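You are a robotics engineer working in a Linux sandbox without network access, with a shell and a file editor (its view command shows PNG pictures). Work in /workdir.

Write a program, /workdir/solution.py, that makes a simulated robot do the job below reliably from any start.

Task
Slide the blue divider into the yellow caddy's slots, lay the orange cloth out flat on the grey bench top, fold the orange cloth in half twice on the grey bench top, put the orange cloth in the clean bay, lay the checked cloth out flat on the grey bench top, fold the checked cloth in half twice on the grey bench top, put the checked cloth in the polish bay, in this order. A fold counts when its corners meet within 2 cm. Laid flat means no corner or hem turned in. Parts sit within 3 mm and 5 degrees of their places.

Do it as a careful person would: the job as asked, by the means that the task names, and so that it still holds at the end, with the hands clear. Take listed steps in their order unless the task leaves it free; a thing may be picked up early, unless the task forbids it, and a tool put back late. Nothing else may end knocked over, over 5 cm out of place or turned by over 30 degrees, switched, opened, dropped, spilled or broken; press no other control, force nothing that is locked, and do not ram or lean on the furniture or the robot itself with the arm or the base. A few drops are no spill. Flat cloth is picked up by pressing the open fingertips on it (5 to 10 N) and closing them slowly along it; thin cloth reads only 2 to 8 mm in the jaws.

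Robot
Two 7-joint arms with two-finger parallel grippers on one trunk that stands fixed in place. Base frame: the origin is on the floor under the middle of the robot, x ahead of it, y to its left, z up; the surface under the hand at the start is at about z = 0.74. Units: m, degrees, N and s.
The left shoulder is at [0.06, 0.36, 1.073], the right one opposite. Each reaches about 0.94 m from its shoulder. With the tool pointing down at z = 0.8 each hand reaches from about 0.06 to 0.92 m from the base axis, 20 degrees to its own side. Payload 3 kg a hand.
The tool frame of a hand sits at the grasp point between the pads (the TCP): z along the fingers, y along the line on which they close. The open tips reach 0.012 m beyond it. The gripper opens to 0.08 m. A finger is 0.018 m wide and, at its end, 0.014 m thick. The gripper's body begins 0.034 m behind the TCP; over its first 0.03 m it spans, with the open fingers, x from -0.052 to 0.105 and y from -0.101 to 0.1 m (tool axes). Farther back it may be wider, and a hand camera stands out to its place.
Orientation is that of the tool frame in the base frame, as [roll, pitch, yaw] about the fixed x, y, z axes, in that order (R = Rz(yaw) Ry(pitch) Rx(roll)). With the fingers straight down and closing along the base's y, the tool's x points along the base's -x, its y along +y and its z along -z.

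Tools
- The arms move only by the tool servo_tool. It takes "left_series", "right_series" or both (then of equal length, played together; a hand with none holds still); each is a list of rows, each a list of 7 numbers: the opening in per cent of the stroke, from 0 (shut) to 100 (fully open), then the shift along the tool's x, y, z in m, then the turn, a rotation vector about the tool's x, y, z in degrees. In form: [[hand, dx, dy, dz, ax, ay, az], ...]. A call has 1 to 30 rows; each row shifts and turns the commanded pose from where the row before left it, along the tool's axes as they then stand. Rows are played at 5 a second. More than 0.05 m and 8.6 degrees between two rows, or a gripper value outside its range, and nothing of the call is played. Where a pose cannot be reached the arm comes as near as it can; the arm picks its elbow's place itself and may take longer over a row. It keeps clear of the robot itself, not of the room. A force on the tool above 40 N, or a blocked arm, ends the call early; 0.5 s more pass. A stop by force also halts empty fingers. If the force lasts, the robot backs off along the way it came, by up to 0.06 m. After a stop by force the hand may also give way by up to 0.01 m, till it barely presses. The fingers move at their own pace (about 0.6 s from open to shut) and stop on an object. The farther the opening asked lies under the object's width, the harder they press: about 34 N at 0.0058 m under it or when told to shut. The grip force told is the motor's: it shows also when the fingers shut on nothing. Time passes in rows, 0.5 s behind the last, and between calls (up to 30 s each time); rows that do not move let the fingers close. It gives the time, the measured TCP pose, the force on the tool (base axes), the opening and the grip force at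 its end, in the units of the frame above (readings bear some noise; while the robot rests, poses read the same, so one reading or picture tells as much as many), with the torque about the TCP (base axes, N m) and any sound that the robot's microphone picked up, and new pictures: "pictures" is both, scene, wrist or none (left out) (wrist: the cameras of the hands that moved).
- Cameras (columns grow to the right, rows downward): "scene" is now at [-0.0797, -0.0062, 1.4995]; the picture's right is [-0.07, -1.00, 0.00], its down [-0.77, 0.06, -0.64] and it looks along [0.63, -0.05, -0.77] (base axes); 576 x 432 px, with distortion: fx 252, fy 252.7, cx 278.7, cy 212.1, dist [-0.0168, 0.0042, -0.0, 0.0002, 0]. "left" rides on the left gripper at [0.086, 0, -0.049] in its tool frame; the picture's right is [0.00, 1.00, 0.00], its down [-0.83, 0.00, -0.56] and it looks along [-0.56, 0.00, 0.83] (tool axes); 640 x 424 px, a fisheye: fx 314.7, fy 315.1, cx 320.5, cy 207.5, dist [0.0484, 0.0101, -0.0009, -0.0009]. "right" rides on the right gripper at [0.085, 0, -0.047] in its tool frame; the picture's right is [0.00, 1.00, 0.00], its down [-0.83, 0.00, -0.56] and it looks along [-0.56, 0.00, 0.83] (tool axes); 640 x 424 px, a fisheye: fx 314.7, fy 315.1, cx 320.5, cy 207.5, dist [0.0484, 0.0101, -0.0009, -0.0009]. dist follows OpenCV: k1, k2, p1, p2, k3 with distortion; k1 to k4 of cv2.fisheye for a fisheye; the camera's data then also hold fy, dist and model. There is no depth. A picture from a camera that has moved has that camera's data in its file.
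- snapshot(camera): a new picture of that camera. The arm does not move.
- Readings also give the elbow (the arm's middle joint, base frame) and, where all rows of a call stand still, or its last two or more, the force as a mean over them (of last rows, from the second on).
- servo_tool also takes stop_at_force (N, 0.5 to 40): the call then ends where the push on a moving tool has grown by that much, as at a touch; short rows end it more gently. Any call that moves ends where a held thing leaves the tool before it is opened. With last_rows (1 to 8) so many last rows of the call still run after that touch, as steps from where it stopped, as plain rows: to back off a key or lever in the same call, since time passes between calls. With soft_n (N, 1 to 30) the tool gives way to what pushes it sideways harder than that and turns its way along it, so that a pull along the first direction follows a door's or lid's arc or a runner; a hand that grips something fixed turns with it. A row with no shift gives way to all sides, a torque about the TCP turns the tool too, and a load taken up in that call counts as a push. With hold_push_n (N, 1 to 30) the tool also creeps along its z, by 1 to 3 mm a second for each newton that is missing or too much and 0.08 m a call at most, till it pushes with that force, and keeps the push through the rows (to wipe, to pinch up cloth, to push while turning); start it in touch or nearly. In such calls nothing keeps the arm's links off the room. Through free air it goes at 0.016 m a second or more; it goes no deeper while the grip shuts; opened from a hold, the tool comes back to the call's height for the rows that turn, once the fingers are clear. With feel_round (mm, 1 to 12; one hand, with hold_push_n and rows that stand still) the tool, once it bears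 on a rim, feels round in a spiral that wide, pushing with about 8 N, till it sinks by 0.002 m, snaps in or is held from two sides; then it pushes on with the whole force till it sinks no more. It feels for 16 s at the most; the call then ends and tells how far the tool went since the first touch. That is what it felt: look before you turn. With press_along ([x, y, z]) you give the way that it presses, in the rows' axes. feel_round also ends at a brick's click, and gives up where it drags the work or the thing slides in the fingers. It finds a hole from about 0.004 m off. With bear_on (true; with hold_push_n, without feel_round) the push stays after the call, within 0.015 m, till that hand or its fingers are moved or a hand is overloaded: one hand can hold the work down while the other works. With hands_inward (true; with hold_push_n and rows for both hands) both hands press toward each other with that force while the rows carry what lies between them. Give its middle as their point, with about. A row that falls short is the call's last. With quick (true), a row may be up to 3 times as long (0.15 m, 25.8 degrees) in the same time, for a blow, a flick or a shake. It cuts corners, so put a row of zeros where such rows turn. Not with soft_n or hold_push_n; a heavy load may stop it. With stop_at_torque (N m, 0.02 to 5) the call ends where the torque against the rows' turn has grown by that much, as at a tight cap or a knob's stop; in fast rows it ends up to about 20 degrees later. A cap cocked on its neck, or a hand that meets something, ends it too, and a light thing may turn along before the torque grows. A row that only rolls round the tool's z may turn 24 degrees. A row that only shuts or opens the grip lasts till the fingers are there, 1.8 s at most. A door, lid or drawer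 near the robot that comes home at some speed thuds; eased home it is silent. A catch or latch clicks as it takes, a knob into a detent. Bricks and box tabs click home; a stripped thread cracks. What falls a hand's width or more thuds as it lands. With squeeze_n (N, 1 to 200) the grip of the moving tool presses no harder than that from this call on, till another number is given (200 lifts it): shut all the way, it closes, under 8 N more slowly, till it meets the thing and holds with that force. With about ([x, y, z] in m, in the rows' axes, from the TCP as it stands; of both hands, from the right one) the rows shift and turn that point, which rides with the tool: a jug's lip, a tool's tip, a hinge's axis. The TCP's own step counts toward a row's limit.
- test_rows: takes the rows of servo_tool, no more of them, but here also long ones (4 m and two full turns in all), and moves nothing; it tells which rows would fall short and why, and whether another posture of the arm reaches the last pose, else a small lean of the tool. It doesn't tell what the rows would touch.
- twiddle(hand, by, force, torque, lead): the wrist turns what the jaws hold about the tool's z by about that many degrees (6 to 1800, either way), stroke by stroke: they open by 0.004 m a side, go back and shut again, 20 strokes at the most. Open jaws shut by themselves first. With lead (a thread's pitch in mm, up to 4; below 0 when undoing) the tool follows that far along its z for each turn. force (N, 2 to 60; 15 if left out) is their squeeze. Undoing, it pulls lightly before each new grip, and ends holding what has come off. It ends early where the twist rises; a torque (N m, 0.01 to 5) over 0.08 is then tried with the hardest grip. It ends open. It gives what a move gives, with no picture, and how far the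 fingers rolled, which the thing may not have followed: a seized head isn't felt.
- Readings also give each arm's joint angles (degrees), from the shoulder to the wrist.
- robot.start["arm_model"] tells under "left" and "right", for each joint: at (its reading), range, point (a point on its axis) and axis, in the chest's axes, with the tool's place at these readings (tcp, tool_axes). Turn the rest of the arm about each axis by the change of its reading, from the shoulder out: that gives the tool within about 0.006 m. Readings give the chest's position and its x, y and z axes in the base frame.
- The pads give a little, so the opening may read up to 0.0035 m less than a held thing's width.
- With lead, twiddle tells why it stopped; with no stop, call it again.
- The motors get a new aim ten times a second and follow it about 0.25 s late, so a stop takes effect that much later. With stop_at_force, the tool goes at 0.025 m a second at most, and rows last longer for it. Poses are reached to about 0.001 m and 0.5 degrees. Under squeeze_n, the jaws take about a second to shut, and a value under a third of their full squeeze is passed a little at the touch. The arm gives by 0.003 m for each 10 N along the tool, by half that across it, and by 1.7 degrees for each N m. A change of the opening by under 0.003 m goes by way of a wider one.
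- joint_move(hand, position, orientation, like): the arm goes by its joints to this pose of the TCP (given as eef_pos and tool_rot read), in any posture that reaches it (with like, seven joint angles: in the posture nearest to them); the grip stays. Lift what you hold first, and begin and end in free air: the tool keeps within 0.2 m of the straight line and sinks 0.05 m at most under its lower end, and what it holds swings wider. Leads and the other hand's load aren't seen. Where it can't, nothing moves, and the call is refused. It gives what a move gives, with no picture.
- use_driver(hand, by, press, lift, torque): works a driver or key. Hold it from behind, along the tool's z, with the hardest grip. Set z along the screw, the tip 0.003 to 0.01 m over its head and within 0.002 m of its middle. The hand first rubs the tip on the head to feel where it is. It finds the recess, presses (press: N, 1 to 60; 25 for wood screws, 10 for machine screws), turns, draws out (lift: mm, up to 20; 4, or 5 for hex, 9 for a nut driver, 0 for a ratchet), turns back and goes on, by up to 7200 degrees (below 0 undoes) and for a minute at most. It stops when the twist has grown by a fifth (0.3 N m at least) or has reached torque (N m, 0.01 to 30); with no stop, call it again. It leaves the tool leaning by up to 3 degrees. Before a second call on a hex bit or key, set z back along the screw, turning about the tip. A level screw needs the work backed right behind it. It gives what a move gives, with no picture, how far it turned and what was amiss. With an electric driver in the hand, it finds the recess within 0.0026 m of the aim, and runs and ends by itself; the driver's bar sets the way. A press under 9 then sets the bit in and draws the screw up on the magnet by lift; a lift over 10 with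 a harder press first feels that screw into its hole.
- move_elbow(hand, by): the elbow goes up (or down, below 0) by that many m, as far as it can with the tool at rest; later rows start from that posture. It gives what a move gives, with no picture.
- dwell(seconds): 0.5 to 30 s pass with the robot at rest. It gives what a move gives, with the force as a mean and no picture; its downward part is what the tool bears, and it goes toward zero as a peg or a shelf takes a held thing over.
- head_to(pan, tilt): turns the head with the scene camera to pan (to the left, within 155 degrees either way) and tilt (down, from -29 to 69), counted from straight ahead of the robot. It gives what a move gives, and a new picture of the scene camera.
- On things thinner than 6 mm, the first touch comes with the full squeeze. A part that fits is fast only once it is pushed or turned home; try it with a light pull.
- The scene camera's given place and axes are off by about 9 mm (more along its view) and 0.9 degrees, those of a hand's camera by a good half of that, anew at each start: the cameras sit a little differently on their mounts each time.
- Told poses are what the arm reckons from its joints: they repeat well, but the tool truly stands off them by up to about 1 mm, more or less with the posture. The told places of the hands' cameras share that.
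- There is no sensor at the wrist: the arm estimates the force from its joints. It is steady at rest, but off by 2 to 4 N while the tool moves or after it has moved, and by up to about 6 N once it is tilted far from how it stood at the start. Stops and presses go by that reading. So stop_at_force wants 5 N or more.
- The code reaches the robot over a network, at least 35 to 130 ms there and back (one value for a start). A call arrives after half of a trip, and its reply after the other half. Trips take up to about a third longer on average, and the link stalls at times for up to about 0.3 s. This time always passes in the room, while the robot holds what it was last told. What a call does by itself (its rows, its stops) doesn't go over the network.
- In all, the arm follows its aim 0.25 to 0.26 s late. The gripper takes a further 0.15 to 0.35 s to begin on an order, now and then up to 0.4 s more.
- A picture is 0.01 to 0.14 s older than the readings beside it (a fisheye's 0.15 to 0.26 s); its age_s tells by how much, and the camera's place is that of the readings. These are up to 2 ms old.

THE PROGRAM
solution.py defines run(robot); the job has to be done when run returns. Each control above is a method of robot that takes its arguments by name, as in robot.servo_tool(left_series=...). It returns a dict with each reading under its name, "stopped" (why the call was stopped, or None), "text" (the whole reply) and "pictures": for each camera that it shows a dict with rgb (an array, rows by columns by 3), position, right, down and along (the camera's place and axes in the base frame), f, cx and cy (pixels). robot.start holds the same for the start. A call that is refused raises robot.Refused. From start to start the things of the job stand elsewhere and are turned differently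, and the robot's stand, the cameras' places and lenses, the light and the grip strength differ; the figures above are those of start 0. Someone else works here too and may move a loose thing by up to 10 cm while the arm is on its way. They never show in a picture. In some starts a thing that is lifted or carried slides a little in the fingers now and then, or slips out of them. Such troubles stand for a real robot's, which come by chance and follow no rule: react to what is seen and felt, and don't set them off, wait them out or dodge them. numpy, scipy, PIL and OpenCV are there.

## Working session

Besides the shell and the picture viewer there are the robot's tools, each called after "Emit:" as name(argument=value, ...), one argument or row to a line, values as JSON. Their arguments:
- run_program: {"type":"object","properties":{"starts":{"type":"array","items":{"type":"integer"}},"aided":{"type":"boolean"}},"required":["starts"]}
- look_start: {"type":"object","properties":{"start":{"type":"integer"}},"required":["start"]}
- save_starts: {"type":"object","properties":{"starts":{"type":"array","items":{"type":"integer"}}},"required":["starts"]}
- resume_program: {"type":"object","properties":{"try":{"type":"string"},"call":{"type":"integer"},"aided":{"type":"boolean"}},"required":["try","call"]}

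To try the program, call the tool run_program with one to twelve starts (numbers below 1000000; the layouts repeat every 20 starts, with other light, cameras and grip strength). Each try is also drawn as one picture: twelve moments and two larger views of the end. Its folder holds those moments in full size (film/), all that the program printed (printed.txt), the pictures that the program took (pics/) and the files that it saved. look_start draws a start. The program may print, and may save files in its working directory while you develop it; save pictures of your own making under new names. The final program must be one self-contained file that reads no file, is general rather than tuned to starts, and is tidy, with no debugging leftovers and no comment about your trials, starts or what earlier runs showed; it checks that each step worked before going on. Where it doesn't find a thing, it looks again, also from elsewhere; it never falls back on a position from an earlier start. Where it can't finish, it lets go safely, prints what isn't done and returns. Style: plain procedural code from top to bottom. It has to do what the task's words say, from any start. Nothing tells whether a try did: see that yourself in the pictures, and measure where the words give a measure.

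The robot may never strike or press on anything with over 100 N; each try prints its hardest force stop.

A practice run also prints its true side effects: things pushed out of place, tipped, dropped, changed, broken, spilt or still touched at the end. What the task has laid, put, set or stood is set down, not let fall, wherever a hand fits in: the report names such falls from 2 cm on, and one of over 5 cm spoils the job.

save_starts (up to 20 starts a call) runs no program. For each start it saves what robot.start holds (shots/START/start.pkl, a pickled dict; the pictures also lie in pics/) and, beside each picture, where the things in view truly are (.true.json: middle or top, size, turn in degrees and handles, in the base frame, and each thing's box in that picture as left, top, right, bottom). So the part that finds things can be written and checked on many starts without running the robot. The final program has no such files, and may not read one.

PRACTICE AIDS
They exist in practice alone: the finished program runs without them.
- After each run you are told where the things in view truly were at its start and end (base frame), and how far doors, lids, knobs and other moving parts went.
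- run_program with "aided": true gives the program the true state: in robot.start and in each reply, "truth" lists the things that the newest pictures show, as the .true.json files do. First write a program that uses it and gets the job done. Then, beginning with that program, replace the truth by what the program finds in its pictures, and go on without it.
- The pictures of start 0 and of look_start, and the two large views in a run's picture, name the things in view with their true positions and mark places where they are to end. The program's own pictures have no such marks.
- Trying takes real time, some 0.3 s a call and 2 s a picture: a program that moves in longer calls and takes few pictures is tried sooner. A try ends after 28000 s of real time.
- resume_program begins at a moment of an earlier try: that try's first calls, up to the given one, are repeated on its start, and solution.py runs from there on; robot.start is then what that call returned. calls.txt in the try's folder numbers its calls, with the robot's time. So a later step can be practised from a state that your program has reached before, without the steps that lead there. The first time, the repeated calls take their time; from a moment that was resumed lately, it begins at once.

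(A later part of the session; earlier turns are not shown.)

```bash
cd /workdir && python3 dev/t_f3.py 069 | grep -v "edge " | cut -c1-200; grep -h "FOLDED False" runs/069_start*/log.txt
```

```text
148 strip(top-bot) near u -3 v -1 far u +1 v -1 | fold ( -1, +2, 6) ( +4, +0, 5) ( +1, -2, 3) ( -3, -0, 1) max  8 True 135 136 140 142
                                                stowed ( +6, -0, 5) ( -0, -2, 5) ( -4, +0, 6) ( +0, +2,11) max  9 STOWED [139. 143.] out [71. 78.] area 1.01 PA
148 strip(top-bot) near u -2 v +1 far u +1 v -1 | fold ( -0, -1, 8) ( +2, -3, 7) ( +0, +1, 7) ( -4, +1, 1) max 10 True 137 141 140 143
                                                stowed ( +3, -4, 5) ( -3, -4, 7) ( -3, +4, 5) ( +3, +6,12) max 13 STOWED [141. 139.] out [81. 88.] area 0.98 PA
149 strip(top-bot) near u +3 v -0 far u -2 v +0 | fold ( -2, +1, 9) ( +3, -1, 9) ( +2, -1, 7) ( -5, +1, 1) max 11 True 133 136 139 142
                                                stowed ( +8, +2, 5) ( -1, -2, 5) ( -1, +0, 6) ( +1, -0,14) max 12 STOWED [138. 144.] out [87. 96.] area 1.01 PA
150 strip(top-bot) near u -4 v +1 far u +2 v -3 | fold ( -2, +1, 6) ( +4, +1, 4) ( +2, -2, 3) ( -4, -1, 1) max 10 True 135 138 135 141
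                                                stowed ( +5, +2, 5) ( -1, +0, 6) ( -3, -2, 7) ( +1, -0,12) max  9 STOWED [139. 144.] out [74. 83.] area 1.02 PA
150 strip(top-bot) near u +1 v -3 far u -2 v -3 | fold ( -5, +2, 5) ( +7, -4, 4) ( +5, -0, 4) ( -5, +0, 1) max 13 False 135 137 139 150
150 strip(top-bot) near u -3 v -1 far u -0 v +1 | fold ( -8, +4, 3) ( +6, +2, 7) ( +2, -2, 3) ( -2, -6, 1) max 16 False 132 140 146 149
151 strip(top-bot) near u +0 v +0 far u -1 v +2 | fold ( -1, -2, 8) ( +3, +0, 7) ( +1, +0, 5) (-13, +3, 1) max 17 True 134 134 137 143
                                                stowed ( +6, -0, 5) ( -4, -0, 6) ( -2, +0, 7) ( +2, +2,14) max 10 STOWED [138. 145.] out [90. 93.] area 1.02 PA
151 strip(top-bot) near u-13 v-16 far u -2 v +1 | fold ( -8,-22, 7) ( +4, +4, 4) ( +5, -4, 3) ( -4, +4, 1) max 28 True 135 140 139 140
                                                stowed (+12,-18, 7) ( -4, +0, 9) ( -5, -0,10) ( +4, +4,17) max 26 STOWED [137. 139.] out [83. 83.] area 0.95 PA
152 strip(top-bot) near u -2 v -0 far u -1 v +1 | fold ( -6, +4, 5) ( +7, -0, 4) ( +3, -0, 3) ( -3, +0, 2) max 14 True 133 138 142 142
                                                stowed ( +8, +1, 5) ( -1, -4, 5) ( -3, -1, 6) ( +1, +1, 8) max 11 STOWED [140. 143.] out [75. 80.] area 1.02 PA
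152 strip(top-bot) near u-10 v-12 far u +6 v +1 | fold ( -4,-12,27) ( +6, +2, 8) ( +3, -2, 1) ( -3, +5, 1) max 31 True 139 140 138 143
                                                stowed ( +2, -2, 5) ( -3, -2, 6) ( -1, +2,15) ( +1, +8,15) max 14 STOWED [139. 138.] out [79. 84.] area 0.97 PA
153 strip(top-bot) near u +2 v +1 far u -3 v +2 | fold ( -4, +7, 6) ( +6, -1, 8) ( +4, -1, 3) ( -6, +1, 1) max 14 True 132 137 140 144
                                                stowed (+10, +2, 5) ( -4, -2, 6) ( -2, -0, 7) ( +2, +0,13) max 14 STOWED [138. 145.] out [75. 82.] area 1.02 PA
153 strip(top-bot) near u +1 v -0 far u -2 v -2 | fold ( -0, -2, 5) ( +2, -2, 4) ( +0, +4, 3) ( -6, +2, 1) max  9 True 138 138 145 144
                                                stowed ( +8, -0, 5) ( -1, -2, 5) ( -3, +2, 7) ( +1, +0,11) max 12 STOWED [133. 139.] out [81. 92.] area 0.94 PA
154 strip(top-bot) near u +1 v -2 far u -5 v -2 | fold ( -4, +0,10) ( +4, -0, 3) ( +4, -0, 1) ( -8, +6, 1) max 14 True 135 140 139 140
                                                stowed ( +8, +2, 5) ( -2, -0, 6) ( -3, +0, 8) ( +2, -0,10) max 11 STOWED [138. 144.] out [83. 85.] area 1.01 PA
155 strip(top-bot) near u +2 v +1 far u -3 v -0 | fold (-18,+26, 1) (+18,-34,16) (+18,-26,11) (-36,+42, 1) max 94 False 126 175 177 129
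155 strip(top-bot) near u -5 v -1 far u -6 v -2 | fold ( -4, -0,19) ( +4, +4,10) ( +6, -4, 3) ( -4, +0, 1) max 19 True 134 138 137 141
                                                stowed ( +5, -0, 5) ( -1, +0, 6) ( -6, +0, 7) ( +1, -0,22) max 17 STOWED [138. 144.] out [76. 86.] area 1.02 PA
155 strip(top-bot) near u +0 v +1 far u -2 v -2 | fold ( -0, -1,11) ( +2, +0,10) ( +0, +2, 8) ( -2, +0, 1) max 10 True 139 140 139 142
                                                stowed ( +4, -2, 5) ( -2, -4, 6) ( -2, +6, 5) ( +2, +2,20) max 16 STOWED [139. 138.] out [82. 86.] area 0.97 PA
156 strip(top-bot) near u-14 v -3 far u +3 v -3 | fold (-11, -6, 8) ( +4, +2, 4) ( +4, -2, 1) ( -4, +4, 1) max 17 True 135 137 137 142
                                                stowed (+18,-12, 7) ( -0, +0,10) ( -2, -0,13) ( +0, +2,14) max 24 STOWED [137. 143.] out [73. 86.] area 0.99 PA
157 strip(top-bot) near u -1 v +1 far u +0 v +0 | fold ( -0, +0, 8) ( +2, -1, 4) ( -0, +0, 2) ( -6, +3, 1) max 10 True 134 137 138 140
                                                stowed ( +2, -0, 5) ( -2, -0, 6) ( -3, +0, 8) ( +3, +4,10) max  8 STOWED [139. 143.] out [87. 92.] area 1.02 PA
157 strip(top-bot) near u +6 v-16 far u-11 v +2 | fold (-22,+31, 1) (+23,-36, 4) (+22,-31, 1) (-36,+44, 1) max 99 False 130 174 172 129
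157 strip(top-bot) near u +3 v +1 far u -3 v +1 | fold ( -2, +2, 8) ( +3, -4, 9) ( +2, -2, 8) (-12, +5, 3) max 18 True 136 140 141 144
157 strip(top-bot) near u +3 v +1 far u -3 v +1 | fold ( -1, +3, 7) ( +3, -3, 7) ( +1, -2, 6) (-13, +2, 2) max 17 False 134 117 141 141
157 strip(top-bot) near u -8 v -2 far u +1 v +0 | fold (-18, +5,14) (+18, -5,10) (+20,-14, 2) (-22,+14, 1) max 50 False 134 140 149 169
157 strip(top-bot) near u -0 v +2 far u -4 v -1 | fold ( -4, +1, 8) ( +0, -1, 6) ( +0, +5, 5) ( -0, -3, 2) max  9 True 135 139 143 141
                                                stowed ( +5, +0,11) ( -1, -0,13) ( -4, +4,15) ( +1, -0,18) max 10 STOWED [136. 136.] out [85. 82.] area 0.94 PA
158 strip(top-bot) near u -0 v +2 far u +0 v +2 | fold ( -0, +0, 7) ( +2, -1, 6) ( +0, +0, 5) (-12, +5, 1) max 16 True 134 136 140 142
                                                stowed ( +8, -0, 5) ( -2, -2, 5) ( -2, +0, 6) ( +2, +2,11) max 10 STOWED [138. 144.] out [81. 90.] area 1.02 PA
158 strip(top-bot) near u-13 v -4 far u +1 v +3 | fold (-20, -0, 7) ( +5, +0, 9) ( +4, -4, 1) ( -4, +0, 1) max 25 False 137 139 141 149
158 strip(top-bot) near u +3 v -0 far u +7 v -1 | fold ( -2, -2,15) ( +5, -6, 9) (-18, +2, 7) ( +2, +2, 4) max 25 True 139 140 140 146
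                                                stowed ( +6, -0, 5) ( -6, -6, 5) ( +6, +0,11) ( -6, +2,13) max 15 STOWED [135. 141.] out [83. 90.] area 0.96 PA
159 strip(top-bot) near u +1 v +1 far u -3 v +1 | fold ( -0, +0, 6) ( +4, -2, 6) ( +0, +0, 4) ( -4, -0, 1) max  9 True 134 137 138 139
                                                stowed (+10, +3, 5) ( +0, -1, 5) ( +0, +1, 6) ( +0, -1,10) max 12 STOWED [139. 142.] out [85. 78.] area 1.01 PA
FOLDED False blunt 13 stray 7 quad [138. 251. 138. 279.] PAIRS [  2.   4. 271. 272. 274. 275.]
FOLDED False blunt 6 stray 3 quad [135. 137. 139. 150.] PAIRS [ 4.  4. 10. 10. 13. 13.]
FOLDED False blunt 8 stray 3 quad [132. 140. 146. 149.] PAIRS [ 6.  7. 12. 13. 13. 16.]
FOLDED False blunt 34 stray 27 quad [126. 175. 177. 129.] PAIRS [ 9. 23. 64. 72. 87. 94.]
FOLDED False blunt 32 stray 29 quad [130. 174. 172. 129.] PAIRS [ 6. 19. 76. 81. 95. 99.]
FOLDED False blunt 6 stray 4 quad [134. 117. 141. 141.] PAIRS [ 2.  5.  7. 13. 15. 17.]
FOLDED False blunt 25 stray 18 quad [134. 140. 149. 169.] PAIRS [12. 17. 37. 43. 45. 50.]
FOLDED False blunt 6 stray 4 quad [137. 139. 141. 149.] PAIRS [ 9.  9. 12. 17. 25. 25.]
```

```bash
cd /workdir && wc -l src/*.py && cat src/60_flat.py
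```

```text
  185 src/10_motion.py
  322 src/20_vision.py
  145 src/30_divider.py
  150 src/40_cloth.py
  154 src/50_handling.py
  242 src/60_flat.py
  228 src/70_fold.py
   28 src/90_run.py
 1454 total
# ---------------------------------------------------------------- laying a cloth flat

def stretch(holds, opening, most):
    """Pinches the cloth with both hands, lifts it and draws it taut, at most this wide. Gives the gap between the hands."""
    if not holds or not pinch(holds, opening):
        return None
    if hoist(poses(HANDS), 0.08) and carry(gap_of(holds), [(0.58, lane(), 0.27)], step=0.035):
        end = max(lane() - max(gap_of(holds), most), W["wall"] + 0.13)
        move({"right": above([0.58, end], 0.27, 90)}, step=0.004, stop_at_force=6)
        say("taut %.3f" % (lane() - pose("right")[1]))  #DEV
        if held(HANDS):
            return lane() - pose("right")[1] - 0.004
    set_down(HANDS)
    return None


def lay_away(name, gap):
    """Lays the held cloth down away from the robot."""
    W["seen"][name] = np.array([0.58, lane() - gap / 2])
    if draw_in(gap, 0.25, [(0.63, lane(), 0.03), (0.69, lane(), 0.01)]):
        W["trail"] = toward(180)


def lay_toward(name, gap, flap):
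    """Lays the cloth down toward the robot, and lets the flap beyond the fingers fall open over the bench's edge."""
    edge, y = W["front"] + flap - 0.021, lane()
    course = [(0.80, y, 0.27, -35), (0.79, y, 0.25, -35), (0.63, y, 0.20, -15), (edge + 0.09, y, 0.06, 25), (edge, y, 0.04, 45)]
    W["seen"][name] = np.array([edge + 0.1, y - gap / 2])
    if carry(gap, course[:2], rest=1) and carry(gap, course[2:], step=0.03):
        say("at edge")  #DEV
        let_go(HANDS, 0.035, (0.06, 0, 0.08))
        carry(gap, [(edge + 0.22, y, 0.14, 0)])
    else:
        set_down(HANDS)


def lay_afresh(name, outline, a, b, depth=0.033):
    """Takes the cloth this far inside its edge from a to b and lays it down again. False if it cannot be held there."""
    holds = hem_holds(outline, a, b, depth)
    gap = stretch(holds, 0.046, CLOTH - 0.03)
    if gap:
        lay_toward(name, gap, depth)
    return holds is not None


def draw_out(name, outline, tips):
    """Lets the cloth hang from one of its tips and draws it out on the bench."""
    centre = centre_of(outline)
    for tip in [*tips, centre, *W["chance"].permutation(outline)[:20]]:
        across = bearing(centre - tip)
        for heading in sorted((wrap(across + turn, 55) for turn in (0, 180, 90, -90)), key=lambda h: abs(h - 60)):
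            spot = spot_near(outline, tip, heading, True)
            if free_at("right", spot, heading):
                log("draw", np.round(spot, 3), round(heading))  #DEV
                start, end = W["wall"] + 0.16, lane() - 0.01
                course = [above([0.52 + 0.07 * t, start + t * (end - start)], height, 90) for t, height in ((0, 0.33), (0.4, 0.25), (0.8, 0.12), (1, 0.012))]
                if pinch({"right": (spot, heading, 0.0)}, PINCH + 0.01):
                    fine = hoist(poses(["right"]), 0.22) and move({"right": course[0]}, rest=1) and move({"right": course[1:]}, step=0.035)
                    (let_go if fine else set_down)(["right"])
                    W["seen"][name], W["trail"] = pose("right")[:2] - [0.03, 0.13], toward(-90)
                return
    fetch(name)


def bring_out():
    """Carries what the left hand holds to the free bench and sets it down. Gives the place."""
    goal = np.array([0.56, lane() - 0.10])
    move({"left": [above(pose("left")[:2], 0.30, pose("left")[3]), above(goal, 0.30, -90), above(goal, 0.03, -90)]}, step=0.03)
    let_go(["left"])
    return goal


def fetch(name):
    """Brings a cloth that lies in or beside the caddy back onto the free bench, with the left hand."""
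    for along, across in ((0, 0), (0, 0.25), (0.1, -0.2)):
        outline, _ = cloth_in(view_from("left", lens_at(*in_caddy(along, across), 1.15, -90)), name, 0.01)
        if outline is not None:
            break
    else:
        return
    spot = by_caddy(centre_of(outline) + W["chance"].normal(0, 0.012, 2))
    if (np.abs(spot) < CADDY[:2] / 2).all():
        spot = np.copysign(np.clip(np.abs(spot), [0.07, 0], [0.15, 0.045]), spot)
    elif (np.abs(spot) < CADDY[:2] / 2 + 0.05).all():
        side = np.argmax(np.abs(spot) - CADDY[:2] / 2)
        spot[side] = np.copysign(CADDY[side] / 2 + 0.05, spot[side])
    heading, spot = W["caddy"][2] - 180 * (spot[0] > 0), in_caddy(*spot)
    free = [h for h in (-90, 0, -180, 60) if free_at("left", spot, h)]
    log("fetch", np.round(spot, 3), free)  #DEV
    if pinch({"left": (spot, free[0] if free else heading, 0.0)}, 0.055, level=0.0 if free else FLOOR - BENCH):
        W["seen"][name] = bring_out()


def shed(hand, other):
    """Frees a cloth that may be caught on this hand's open fingers: the other hand pins what trails from it."""
    log("shed", hand)  #DEV
    low = abreast(0.11, 0.58, lane(), 0.0)
    start = np.array([*low[other][:2], *raised(low[hand], 0.3)[2:]])
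    if travel({other: resting(other), hand: [start, raised(low[hand], 0.05)]}, height=0.3):
        W["opening"][other] = 0.02
        if travel({other: raised(low[other], 0.03)}, height=0.05):
            move({other: raised(low[other], -PRESS)}, step=0.008, rest=1)
            say("pinned")  #DEV
            move({hand: raised(low[hand], 0.22)}, step=0.02)
            say("pulled")  #DEV
        let_go([other])


def shove(name, outline, goal):
    """Slides a heaped cloth to the goal with the right hand, which keeps its shape. False if the hand cannot get at it."""
    centre = centre_of(outline)
    for inward in (0, 0.025, 0.05):
        spot = centre + inward * unit(goal - centre)
        for heading in (0, 45, 90, -45):
            if free_at("right", spot, heading) and free_at("right", goal, heading):
                log("shove", np.round(spot, 3), np.round(goal, 3))  #DEV
                slide({"right": (spot, heading, 0.0)}, goal - spot, opening=0.06)
                W["seen"][name] = goal
                return True
    return False


def clear_away(name):
    """Moves this cloth to the far right, out of the space in which the other one is folded."""
    for _ in range(3):
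        outline = look_at(name)
        if outline is None or not ((outline[:, 0] < 0.78) & (outline[:, 1] > W["wall"] + 0.26)).any():
            return
        shove(name, outline, np.array([0.76, W["wall"] + 0.125]))


def turn_hem(name, outline, a, b):
    """Slides and turns the cloth to where both hands can take the hem from a to b. False if they cannot get at it."""
    line = centre_of(outline) + np.linspace(-0.105, 0.105, 22)[:, None] * toward(-64)
    line = line[depth_in(outline, line) > 0.015]
    holds = pair_holds(line[0], line[-1]) if len(line) > 12 else None
    if holds:
        goal, turn = np.array([0.58, lane() - 0.12]), -np.clip(wrap(bearing(b - a), -65, 180) + 95, 0, 85)
        log("turn %.0f" % turn)  #DEV
        slide(holds, goal - (line[0] + line[-1]) / 2, turn)
        W["seen"][name], W["trail"] = goal, spin(turn)[:2, :2] @ W["trail"]
    return holds is not None


def open_out(name, outline, a, b):
    """Lets the cloth hang from two of its tips and lays it down again. A pinch creases a corner, so a whole hem is held farther in."""
    log("pair", np.round(a, 3), np.round(b, 3), "off true", off_true([a, b]))  #DEV
    if np.linalg.norm(a - b) > CLOTH - 0.025 and area_of(outline) > 0.55 * CLOTH ** 2 and lay_afresh(name, outline, a, b):
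        log("hem 9")  #DEV
        return
    gap = stretch(tip_holds(outline, a, b), PINCH, 0.29)
    if gap:
        lay_away(name, gap)


def smooth(name, outline, tips, doubt):
    """Lays the nearly open cloth down afresh by its best hem, or first turns that hem within reach. False if no hem will do.

    A wide flap opens as it trails from a hem, which looks a little shorter than the flap's crease.
    A narrow flap opens only where the cloth is held, so then the far hem is taken.
    """
    lack, narrow = CLOTH - sides_of(tips), area_of(outline) > 0.9 * CLOTH ** 2
    bias = [0, 0.012, 0.014, 0.012] if narrow else 4 * (0.003 - lack).clip(0) + [0.003, 0.009, 0, 0.009]
    cost = (lack - 0.008).clip(0) + bias + doubt * W["chance"].normal(0, 0.02, 4)
    log("hems", np.round(lack * 1000), np.round(cost * 1000))  #DEV
    for k in [k for k in np.argsort(cost) if abs(lack[k]) < 0.045]:
        a, b = tips[k], tips[(k + 1) % 4]
        log("try hem", k, "off true", off_true([a, b]))  #DEV
        if lay_afresh(name, outline, a, b):
            log("hem", k)  #DEV
            return True
        if turn_hem(name, outline, a, b):
            return True
    return False


def lies_flat(outline, leeway):
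    """The cloth's corners, if it lies as a whole square with no corner or hem turned in."""
    corners, blunt, stray = measure(outline, np.full(2, CLOTH))
    log("   flat? blunt %.1f stray %.1f" % (1000 * blunt, 1000 * stray), np.round(1000 * sides_of(corners)), "true", off_true(corners))  #DEV
    lack = np.abs(sides_of(corners) - CLOTH)
    whole = area_of(outline) > 0.955 * CLOTH ** 2 and lack.max() < 0.014 and (lack[:2] + lack[2:]).max() < 0.014 + leeway
    return corners if whole and max(blunt, stray) < 0.0075 + leeway else None


def draw_back(name, outline, tips):
    """Slides an open cloth that hangs over the front edge back onto the bench. False if it does not lie so."""
    shift = np.array([max(W["front"] + 0.05, 0.415) + CLOTH - tips[:2, 0].mean(), 0])
    spread = area_of(outline) > 0.48 * CLOTH ** 2 and tips[0, 1] - tips[1, 1] > 0.2 and shift[0] > 0.04
    holds = tip_holds(outline, tips[0], tips[1]) if spread and outline[:, 0].min() < W["front"] + 0.005 else None
    if holds:
        log("slide")  #DEV
        if np.linalg.norm(holds["right"][0] - SHOULDER["right"]) < 0.43:
            # So near its shoulder, an upright hand has a straight wrist and presses unsteadily.
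            holds["right"] = (holds["right"][0], 0.0, -15.0)
        slide(holds, shift)
        W["seen"][name] = W["seen"][name] + shift
    return holds is not None


def lay_flat(name):
    """Spreads the cloth until it lies flat where both hands can fold it. Gives its corners."""
    best, stalled, astray, turned = 0.0, 0, 0, False
    while W["now"]["clock"] < PATIENCE and astray < 9:
        outline = look_at(name)
        if outline is None or centre_of(outline)[1] > W["caddy"][1] - 0.13:
            astray += 1
            if astray % 3 == 2:
                shed("right", "left")
                shed("left", "right")
            else:
                fetch(name)
            continue
        share, tips = area_of(outline) / CLOTH ** 2, own_corners(outline, rectangle_around(outline, np.full(2, CLOTH)))
        log("state", name, "share %.2f" % share, "stalled", stalled, "open", (truth(name + " cloth") or {}).get("lies_open"))  #DEV
        if draw_back(name, outline, tips):
            continue
        corners = lies_flat(outline, 0.0005 * min(stalled, 4)) if share > 0.9 else None
        if corners is not None and crease_holds(corners):
            return corners
        stalled = 0 if share > best + 0.03 else stalled + (not turned)
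        best = max(best, share)
        tidy = share > 0.72 or (share > 0.45 and area_of(outline) > 0.87 * np.prod(cv2.minAreaRect(outline.astype(np.float32))[1]))
        if tidy and (stalled % 5 < 4 or share > 0.9) and smooth(name, outline, tips, 0.12 * min(stalled, 4)):
            turned = False
            continue
        hems, goal = hems_of(outline, 0.4 * min(stalled, 4)), np.array([0.57, lane() - 0.12])
        score, *ends = next((hem for hem in hems if tip_holds(outline, *hem[1:])), (0.0,))
        if not turned and share < 0.5 and centre_of(outline)[1] < goal[1] - 0.15:
            turned = shove(name, outline, goal)
        else:
            turned = not turned and share > 0.3 and bool(hems) and hems[0][0] > max(3, score + 0.3) and turn_hem(name, outline, *hems[0][1:])
        if turned:
            continue
        log("score %.2f" % score)  #DEV
        if score > 0.5 and (stalled < 5 or share > 0.72):
            open_out(name, outline, *ends)
        else:
            tips = sorted(tips_of(outline), key=lambda tip: -tip[1] + 0.6 * W["chance"].normal())
            draw_out(name, outline, [outline[i] for i, _ in tips])
            best, stalled = 0.0, 0
    return None
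```

```bash
cd /workdir && cat src/70_fold.py src/90_run.py
```

```text
# ---------------------------------------------------------------- folding and putting away
# A fold is made by lifting the cloth along its middle, so that it hangs in two halves, and laying it down again.

def crease_holds(corners, insets=(0.018, 0.018), beyond=0.0):
    """Holds for both hands near the middles of the left and the right side."""
    left, right = (corners[0] + corners[3]) / 2, (corners[1] + corners[2]) / 2
    inward, ahead = unit(right - left), beyond * unit(corners[0] - corners[3])
    return pair_holds(left + insets[0] * inward + ahead, right - insets[1] * inward + ahead)


def clean_ridge(hands, opening, least, most):
    """Whether the hands hold a clean ridge. One that lacks a layer or is crumpled is smoothed out again."""
    if all(least < width(hand) < most for hand in hands):
        return True
    play({hand: [raised(pose(hand), -0.002 - 0.0002 * (i % 2)) for i in range(10)] for hand in hands}, np.linspace(0.01, opening + 0.014, 10), True)
    move({hand: raised(pose(hand), 0.03) for hand in HANDS}, step=0.01)
    log("RESTORED")  #DEV
    return False


def lift_flat(holds):
    """Pinches the flat cloth into a ridge and lifts it by that. True if both hands have it."""
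    opening = 0.043 + W["chance"].uniform(-0.001, 0.001)
    if not pinch(holds, opening):
        return False
    cl(W["name"], "gathered", "left")  #DEV
    if not clean_ridge(HANDS, opening, 0.0015, 0.0037):
        return False
    if hoist(poses(HANDS), CLOTH / 2):
        say("hoisted")  #DEV
        return True
    set_down(HANDS)
    return False


def lift_strip(holds):
    """Lifts the halved cloth along its middle. True if both hands have it.

    Pressing on the hems would take the upper one alone. So the right hand pinches the crease and draws it along,
    till both hems rise in a loop between the left hand's fingers.
    """
    opening = 0.044 + W["chance"].uniform(-0.001, 0.001)
    if not holds or not touch(holds, opening):
        return False
    start, onward = poses(HANDS), np.array([*toward(holds["left"][1]), 0, 0, 0, 0])
    aloft = {"left": raised(start["left"], 0.004), "right": raised(start["right"], 0.025)}
    move({"left": aloft["left"]})
    gather({"right": start["right"]}, opening, 0.005)
    cl(W["name"], "gathered", "left")  #DEV
    if not clean_ridge(["right"], opening, 0.0028, 0.0072):
        return False
    for leg in ((0.0, 0.03), (0.03, 0.043), (0.043, 0.056)):
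        W["opening"]["left"] = opening
        move({hand: [p + way * onward for way in leg] for hand, p in aloft.items()}, step=0.012, rest=1)
        say("dragged"); cl(W["name"], "dragged", "left")  #DEV
        gather({"left": aloft["left"] + leg[1] * onward}, opening, 0.0, stride=0.009)
        cl(W["name"], "closed", "left")  #DEV
        if width("left") > 0.0029:
            break
    if held(HANDS) and hoist({hand: p + leg[1] * onward for hand, p in start.items()}, 0.06, CLOTH / 2):
        say("hoisted"); cl(W["name"], "hang", "left")  #DEV
        return True
    set_down(HANDS)
    return False


def folded(outline, size, ahead, slack, rounding):
    """The cloth's corners, if it lies as a rectangle of this size, larger by the slack at most and no more rounded than this."""
    if outline is None:
        return None
    corners, blunt, stray = measure(outline, size, ahead)
    excess = sides_of(corners) - np.tile(size[::-1], 2)
    fine = (excess < np.tile(slack[::-1], 2)).all() and excess.min() > -0.016 and blunt < rounding and stray < 0.011
    log("FOLDED", fine, "blunt %.0f stray %.0f" % (1000 * blunt, 1000 * stray), "quad", np.round(1000 * sides_of(corners)), "PAIRS", pairs(W["name"]))  #DEV
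    return corners if fine else None


def as_strip(name):
    return folded(look_at(name), np.array([CLOTH, CLOTH / 2]), 35, [0.014, 0.006], 0.013)


def as_square(name):
    return folded(look_at(name), np.full(2, CLOTH / 2), 0, [0.0108, 0.014], 0.0093)


def fold_first(name, corners):
    """Halves the flat cloth and leaves it aslant, so that both hands reach across it. Gives its corners."""
    holds = crease_holds(corners, beyond=0.002)
    if not holds or not lift_flat(holds):
        return None
    gap, course = gap_of(holds), []
    pivot = np.array([max(W["front"] + 0.10, 0.435), lane() - gap - 0.02])
    for turn, height in ((0, 0.025), (18, 0.015), (36, 0.012), (55, 0.01)):
        spot = pivot + (gap + 0.02) * toward(90 - turn)
        too_far = max(0.0, np.linalg.norm(spot - SHOULDER["left"]) - 0.785)
        course.append((*spot, height, -np.degrees(too_far / 0.2), -90 - turn))
    W["seen"][name] = pivot + [0.08, 0.13]
    return as_strip(name) if draw_in(gap, CLOTH / 2, course) else None


def fold_second(name, corners):
    """Halves the cloth again, across its first crease. Gives its corners: the hems lie left and near."""
    for _ in range(4):
        holds = crease_holds(corners, (0.024, 0.01))
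        if lift_strip(holds):
            W["seen"][name] = np.array([0.49, lane() - gap_of(holds) / 2])
            laid = draw_in(gap_of(holds), CLOTH / 2, [(0.46, lane(), 0.04, 33), (0.53, lane(), 0.028, 33)], (0.05, 0, 0.04))
            return as_square(name) if laid else None
        corners = as_strip(name)
        if corners is None:
            return None
    return None


def take_folded(corners):
    """Takes the folded cloth by its last crease, with the left hand. True if that has all layers.

    Pressing on that crease would ruck the upper layer. So the right hand stands up the corner in which
    all layers are joined, and the left hand closes round the raised crease.
    """
    inward = unit(corners[3] - corners[1])
    heading, spot = bearing(inward) - 90, corners[1] + 0.011 * inward
    clasp = np.array([*(spot + 0.107 * inward + 0.047 * toward(heading)), BENCH + 0.069, heading - 180, 45, 0])
    if not (free_at("right", spot, heading) and free_at("left", clasp[:2], *clasp[3:5])):
        log("NOT FREE", spot, clasp)  #DEV
        return False
    if not pinch({"right": (spot, heading, 0.0, 1.5)}, 0.044, 0.003, inward):
        return False
    peel = [above(spot + way * inward, height, heading, lean) for way, height, lean in ((0.022, 0.004, 0), (0.047, 0.06, 6), (0.107, 0.10, 12))]
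    if move({"right": peel[1:]}, step=0.02, rest=1) and held(["right"]):
        for deeper in (0.0, 0.009):
            before, round_it = (clasp + [*(by * tool_axes(clasp)[:, 2]), 0, 0, 0] for by in (-0.06, deeper))
            W["opening"]["left"] = 0.06
            if travel({"left": before}, height=0.08) and move({"left": round_it}, step=0.015, rest=1):
                gather({"left": round_it}, 0.06, 0.0, stride=0.01)
                cl(W["name"], "edge", "left")  #DEV
                if 0.003 < width("left") < 0.008:
                    let_go(["right"], away=(*(-0.02 * toward(heading)), 0.07))
                    return travel({"right": resting("right")})
                grip(["left"], 0.06)
        travel({"left": resting("left")})
        move({"right": peel[1::-1]}, step=0.02)
    let_go(["right"])
    return False


def lay_in_bay(middle):
    """Draws the cloth that the left hand holds in over the caddy's rim, which keeps its layers together, and lets go.

    It comes to lie the other way up, so that the layers creep back by what they crept when it was laid on the bench.
    """
    sense, length, start = np.sign(middle), 0.113, pose("left")

    def over(across, height):
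        return above(in_caddy(middle + sense * 0.004, sense * across), height, W["caddy"][2] - 180 * (middle > 0), -4)

    lift, radius = [above(start[:2], length + spare, start[3]) for spare in (0.03, 0.10)], length - 0.035
    if move({"left": [*lift, over(-0.16, length + 0.10), over(-0.16, CADDY[2] + radius)]}, step=0.03, rest=2) and held(["left"]):
        say("over bay", ["left"]); cl(W["name"], "hang", "left")  #DEV
        arc = [over(-0.098 + radius * np.sin(a), CADDY[2] + radius * np.cos(a)) for a in (0, 0.4, 0.8, 1.2)]
        move({"left": [*arc, over(length - 0.10, 0.045), over(length - 0.072, 0.016)]}, step=0.015)
        say("in bay", ["left"])  #DEV
        let_go(["left"], away=(0, 0, 0.10))
        return True
    bring_out()
    return False


def stowed(name, bay):
    """Looks whether the cloth lies folded, wholly inside its bay."""
    W["seen"][name] = in_caddy(W["bay"][bay])
    picture = view_from("left", lens_at(*W["seen"][name], 1.05, -90))
    find_caddy(picture)
    outline, _ = cloth_in(picture, name, 0.011)
    cl(name, "stowed")  #DEV
    if outline is None:
        return False
    points = by_caddy(outline) - [W["bay"][bay], 0]
    sides = np.array(cv2.minAreaRect(points.astype(np.float32))[1])
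    log("STOWED", np.round(1000 * sides), "out", np.round(1000 * np.abs(points).max(0)), "area %.2f" % (4 * area_of(outline) / CLOTH ** 2), "PAIRS", pairs(name))  #DEV
    return np.abs(points).max() < 0.103 and sides.max() < 0.152 and area_of(outline) > 0.7 * (CLOTH / 2) ** 2


def stow(name, bay, corners):
    """Puts the folded cloth into its bay. True if it lies well there."""
    find_caddy(view_from("left", lens_at(*in_caddy(0), 1.15, -90)))
    for _ in range(3):
        if take_folded(corners):
            return lay_in_bay(W["bay"][bay]) and stowed(name, bay)
        corners = as_square(name)
        if corners is None:
            break
    return False


def unfold(name):
    """Opens a badly folded cloth by the hem of its top layer, which a light pinch takes alone."""
    outline = look_at(name)
    if outline is None or centre_of(outline)[1] > W["caddy"][1] - 0.13:
        return
    log("unfold %.2f" % (area_of(outline) / CLOTH ** 2))  #DEV
    if area_of(outline) < 0.42 * CLOTH ** 2:
        corners = rectangle_around(outline, np.full(2, CLOTH / 2))
        holds = hem_holds(outline, corners[2], corners[3], 0.033)
        gap = stretch(holds, 0.046, CLOTH - 0.03)
        if gap:
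            lay_away(name, gap)
        elif not holds:
            draw_out(name, outline, own_corners(outline, corners)[3:])
    elif area_of(outline) < 0.62 * CLOTH ** 2:
        tips = own_corners(outline, rectangle_around(outline, np.array([CLOTH, CLOTH / 2]), 35))
        lay_afresh(name, outline, tips[3], tips[0], 0.055)


def put_away(name, bay):
    """Lays the cloth flat, folds it twice and stows it; after a step that fails it begins afresh."""
    W["name"] = name  #DEV
    corners = lay_flat(name)
    while corners is not None:
        for fold in (fold_first, fold_second):
            log(fold.__name__.upper(), name, corners is not None)  #DEV
            corners = None if corners is None else fold(name, corners)
        if corners is not None and stow(name, bay, corners):
            return True
        unfold(name)
        corners = lay_flat(name)
    return False

# ---------------------------------------------------------------- the job

def work():
    """Does the steps in their order. Gives what is left undone, if anything."""
    if not survey():
        return "everything: the caddy was not found"
    if not fit_divider():
        return "the divider and both cloths"
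    say("DIVIDER DONE")  #DEV
    W["name"] = "checked"  #DEV
    clear_away("checked")
    if not put_away("orange", "clean"):
        return "the orange cloth and the checked cloth"
    say("ORANGE DONE")  #DEV
    if not put_away("checked", "polish"):
        return "the checked cloth"
    say("CHECKED DONE")  #DEV
    return None


def run(robot):
    robot = Spy(robot)  #DEV
    W.update(robot=robot, now=robot.start, sunk={}, seen={}, missed=False, trail=np.zeros(2), opening=dict.fromkeys(HANDS, STROKE),
             chance=np.random.default_rng(0), mount={camera: np.zeros(6) for camera in ("scene", *HANDS)}, divider=(np.zeros(3), np.eye(3)))
    undone = work()
    if "caddy" in W:
        travel({hand: raised(resting(hand), 0.08) for hand in HANDS})
    print("Not done: " + undone if undone else "Done.")
```

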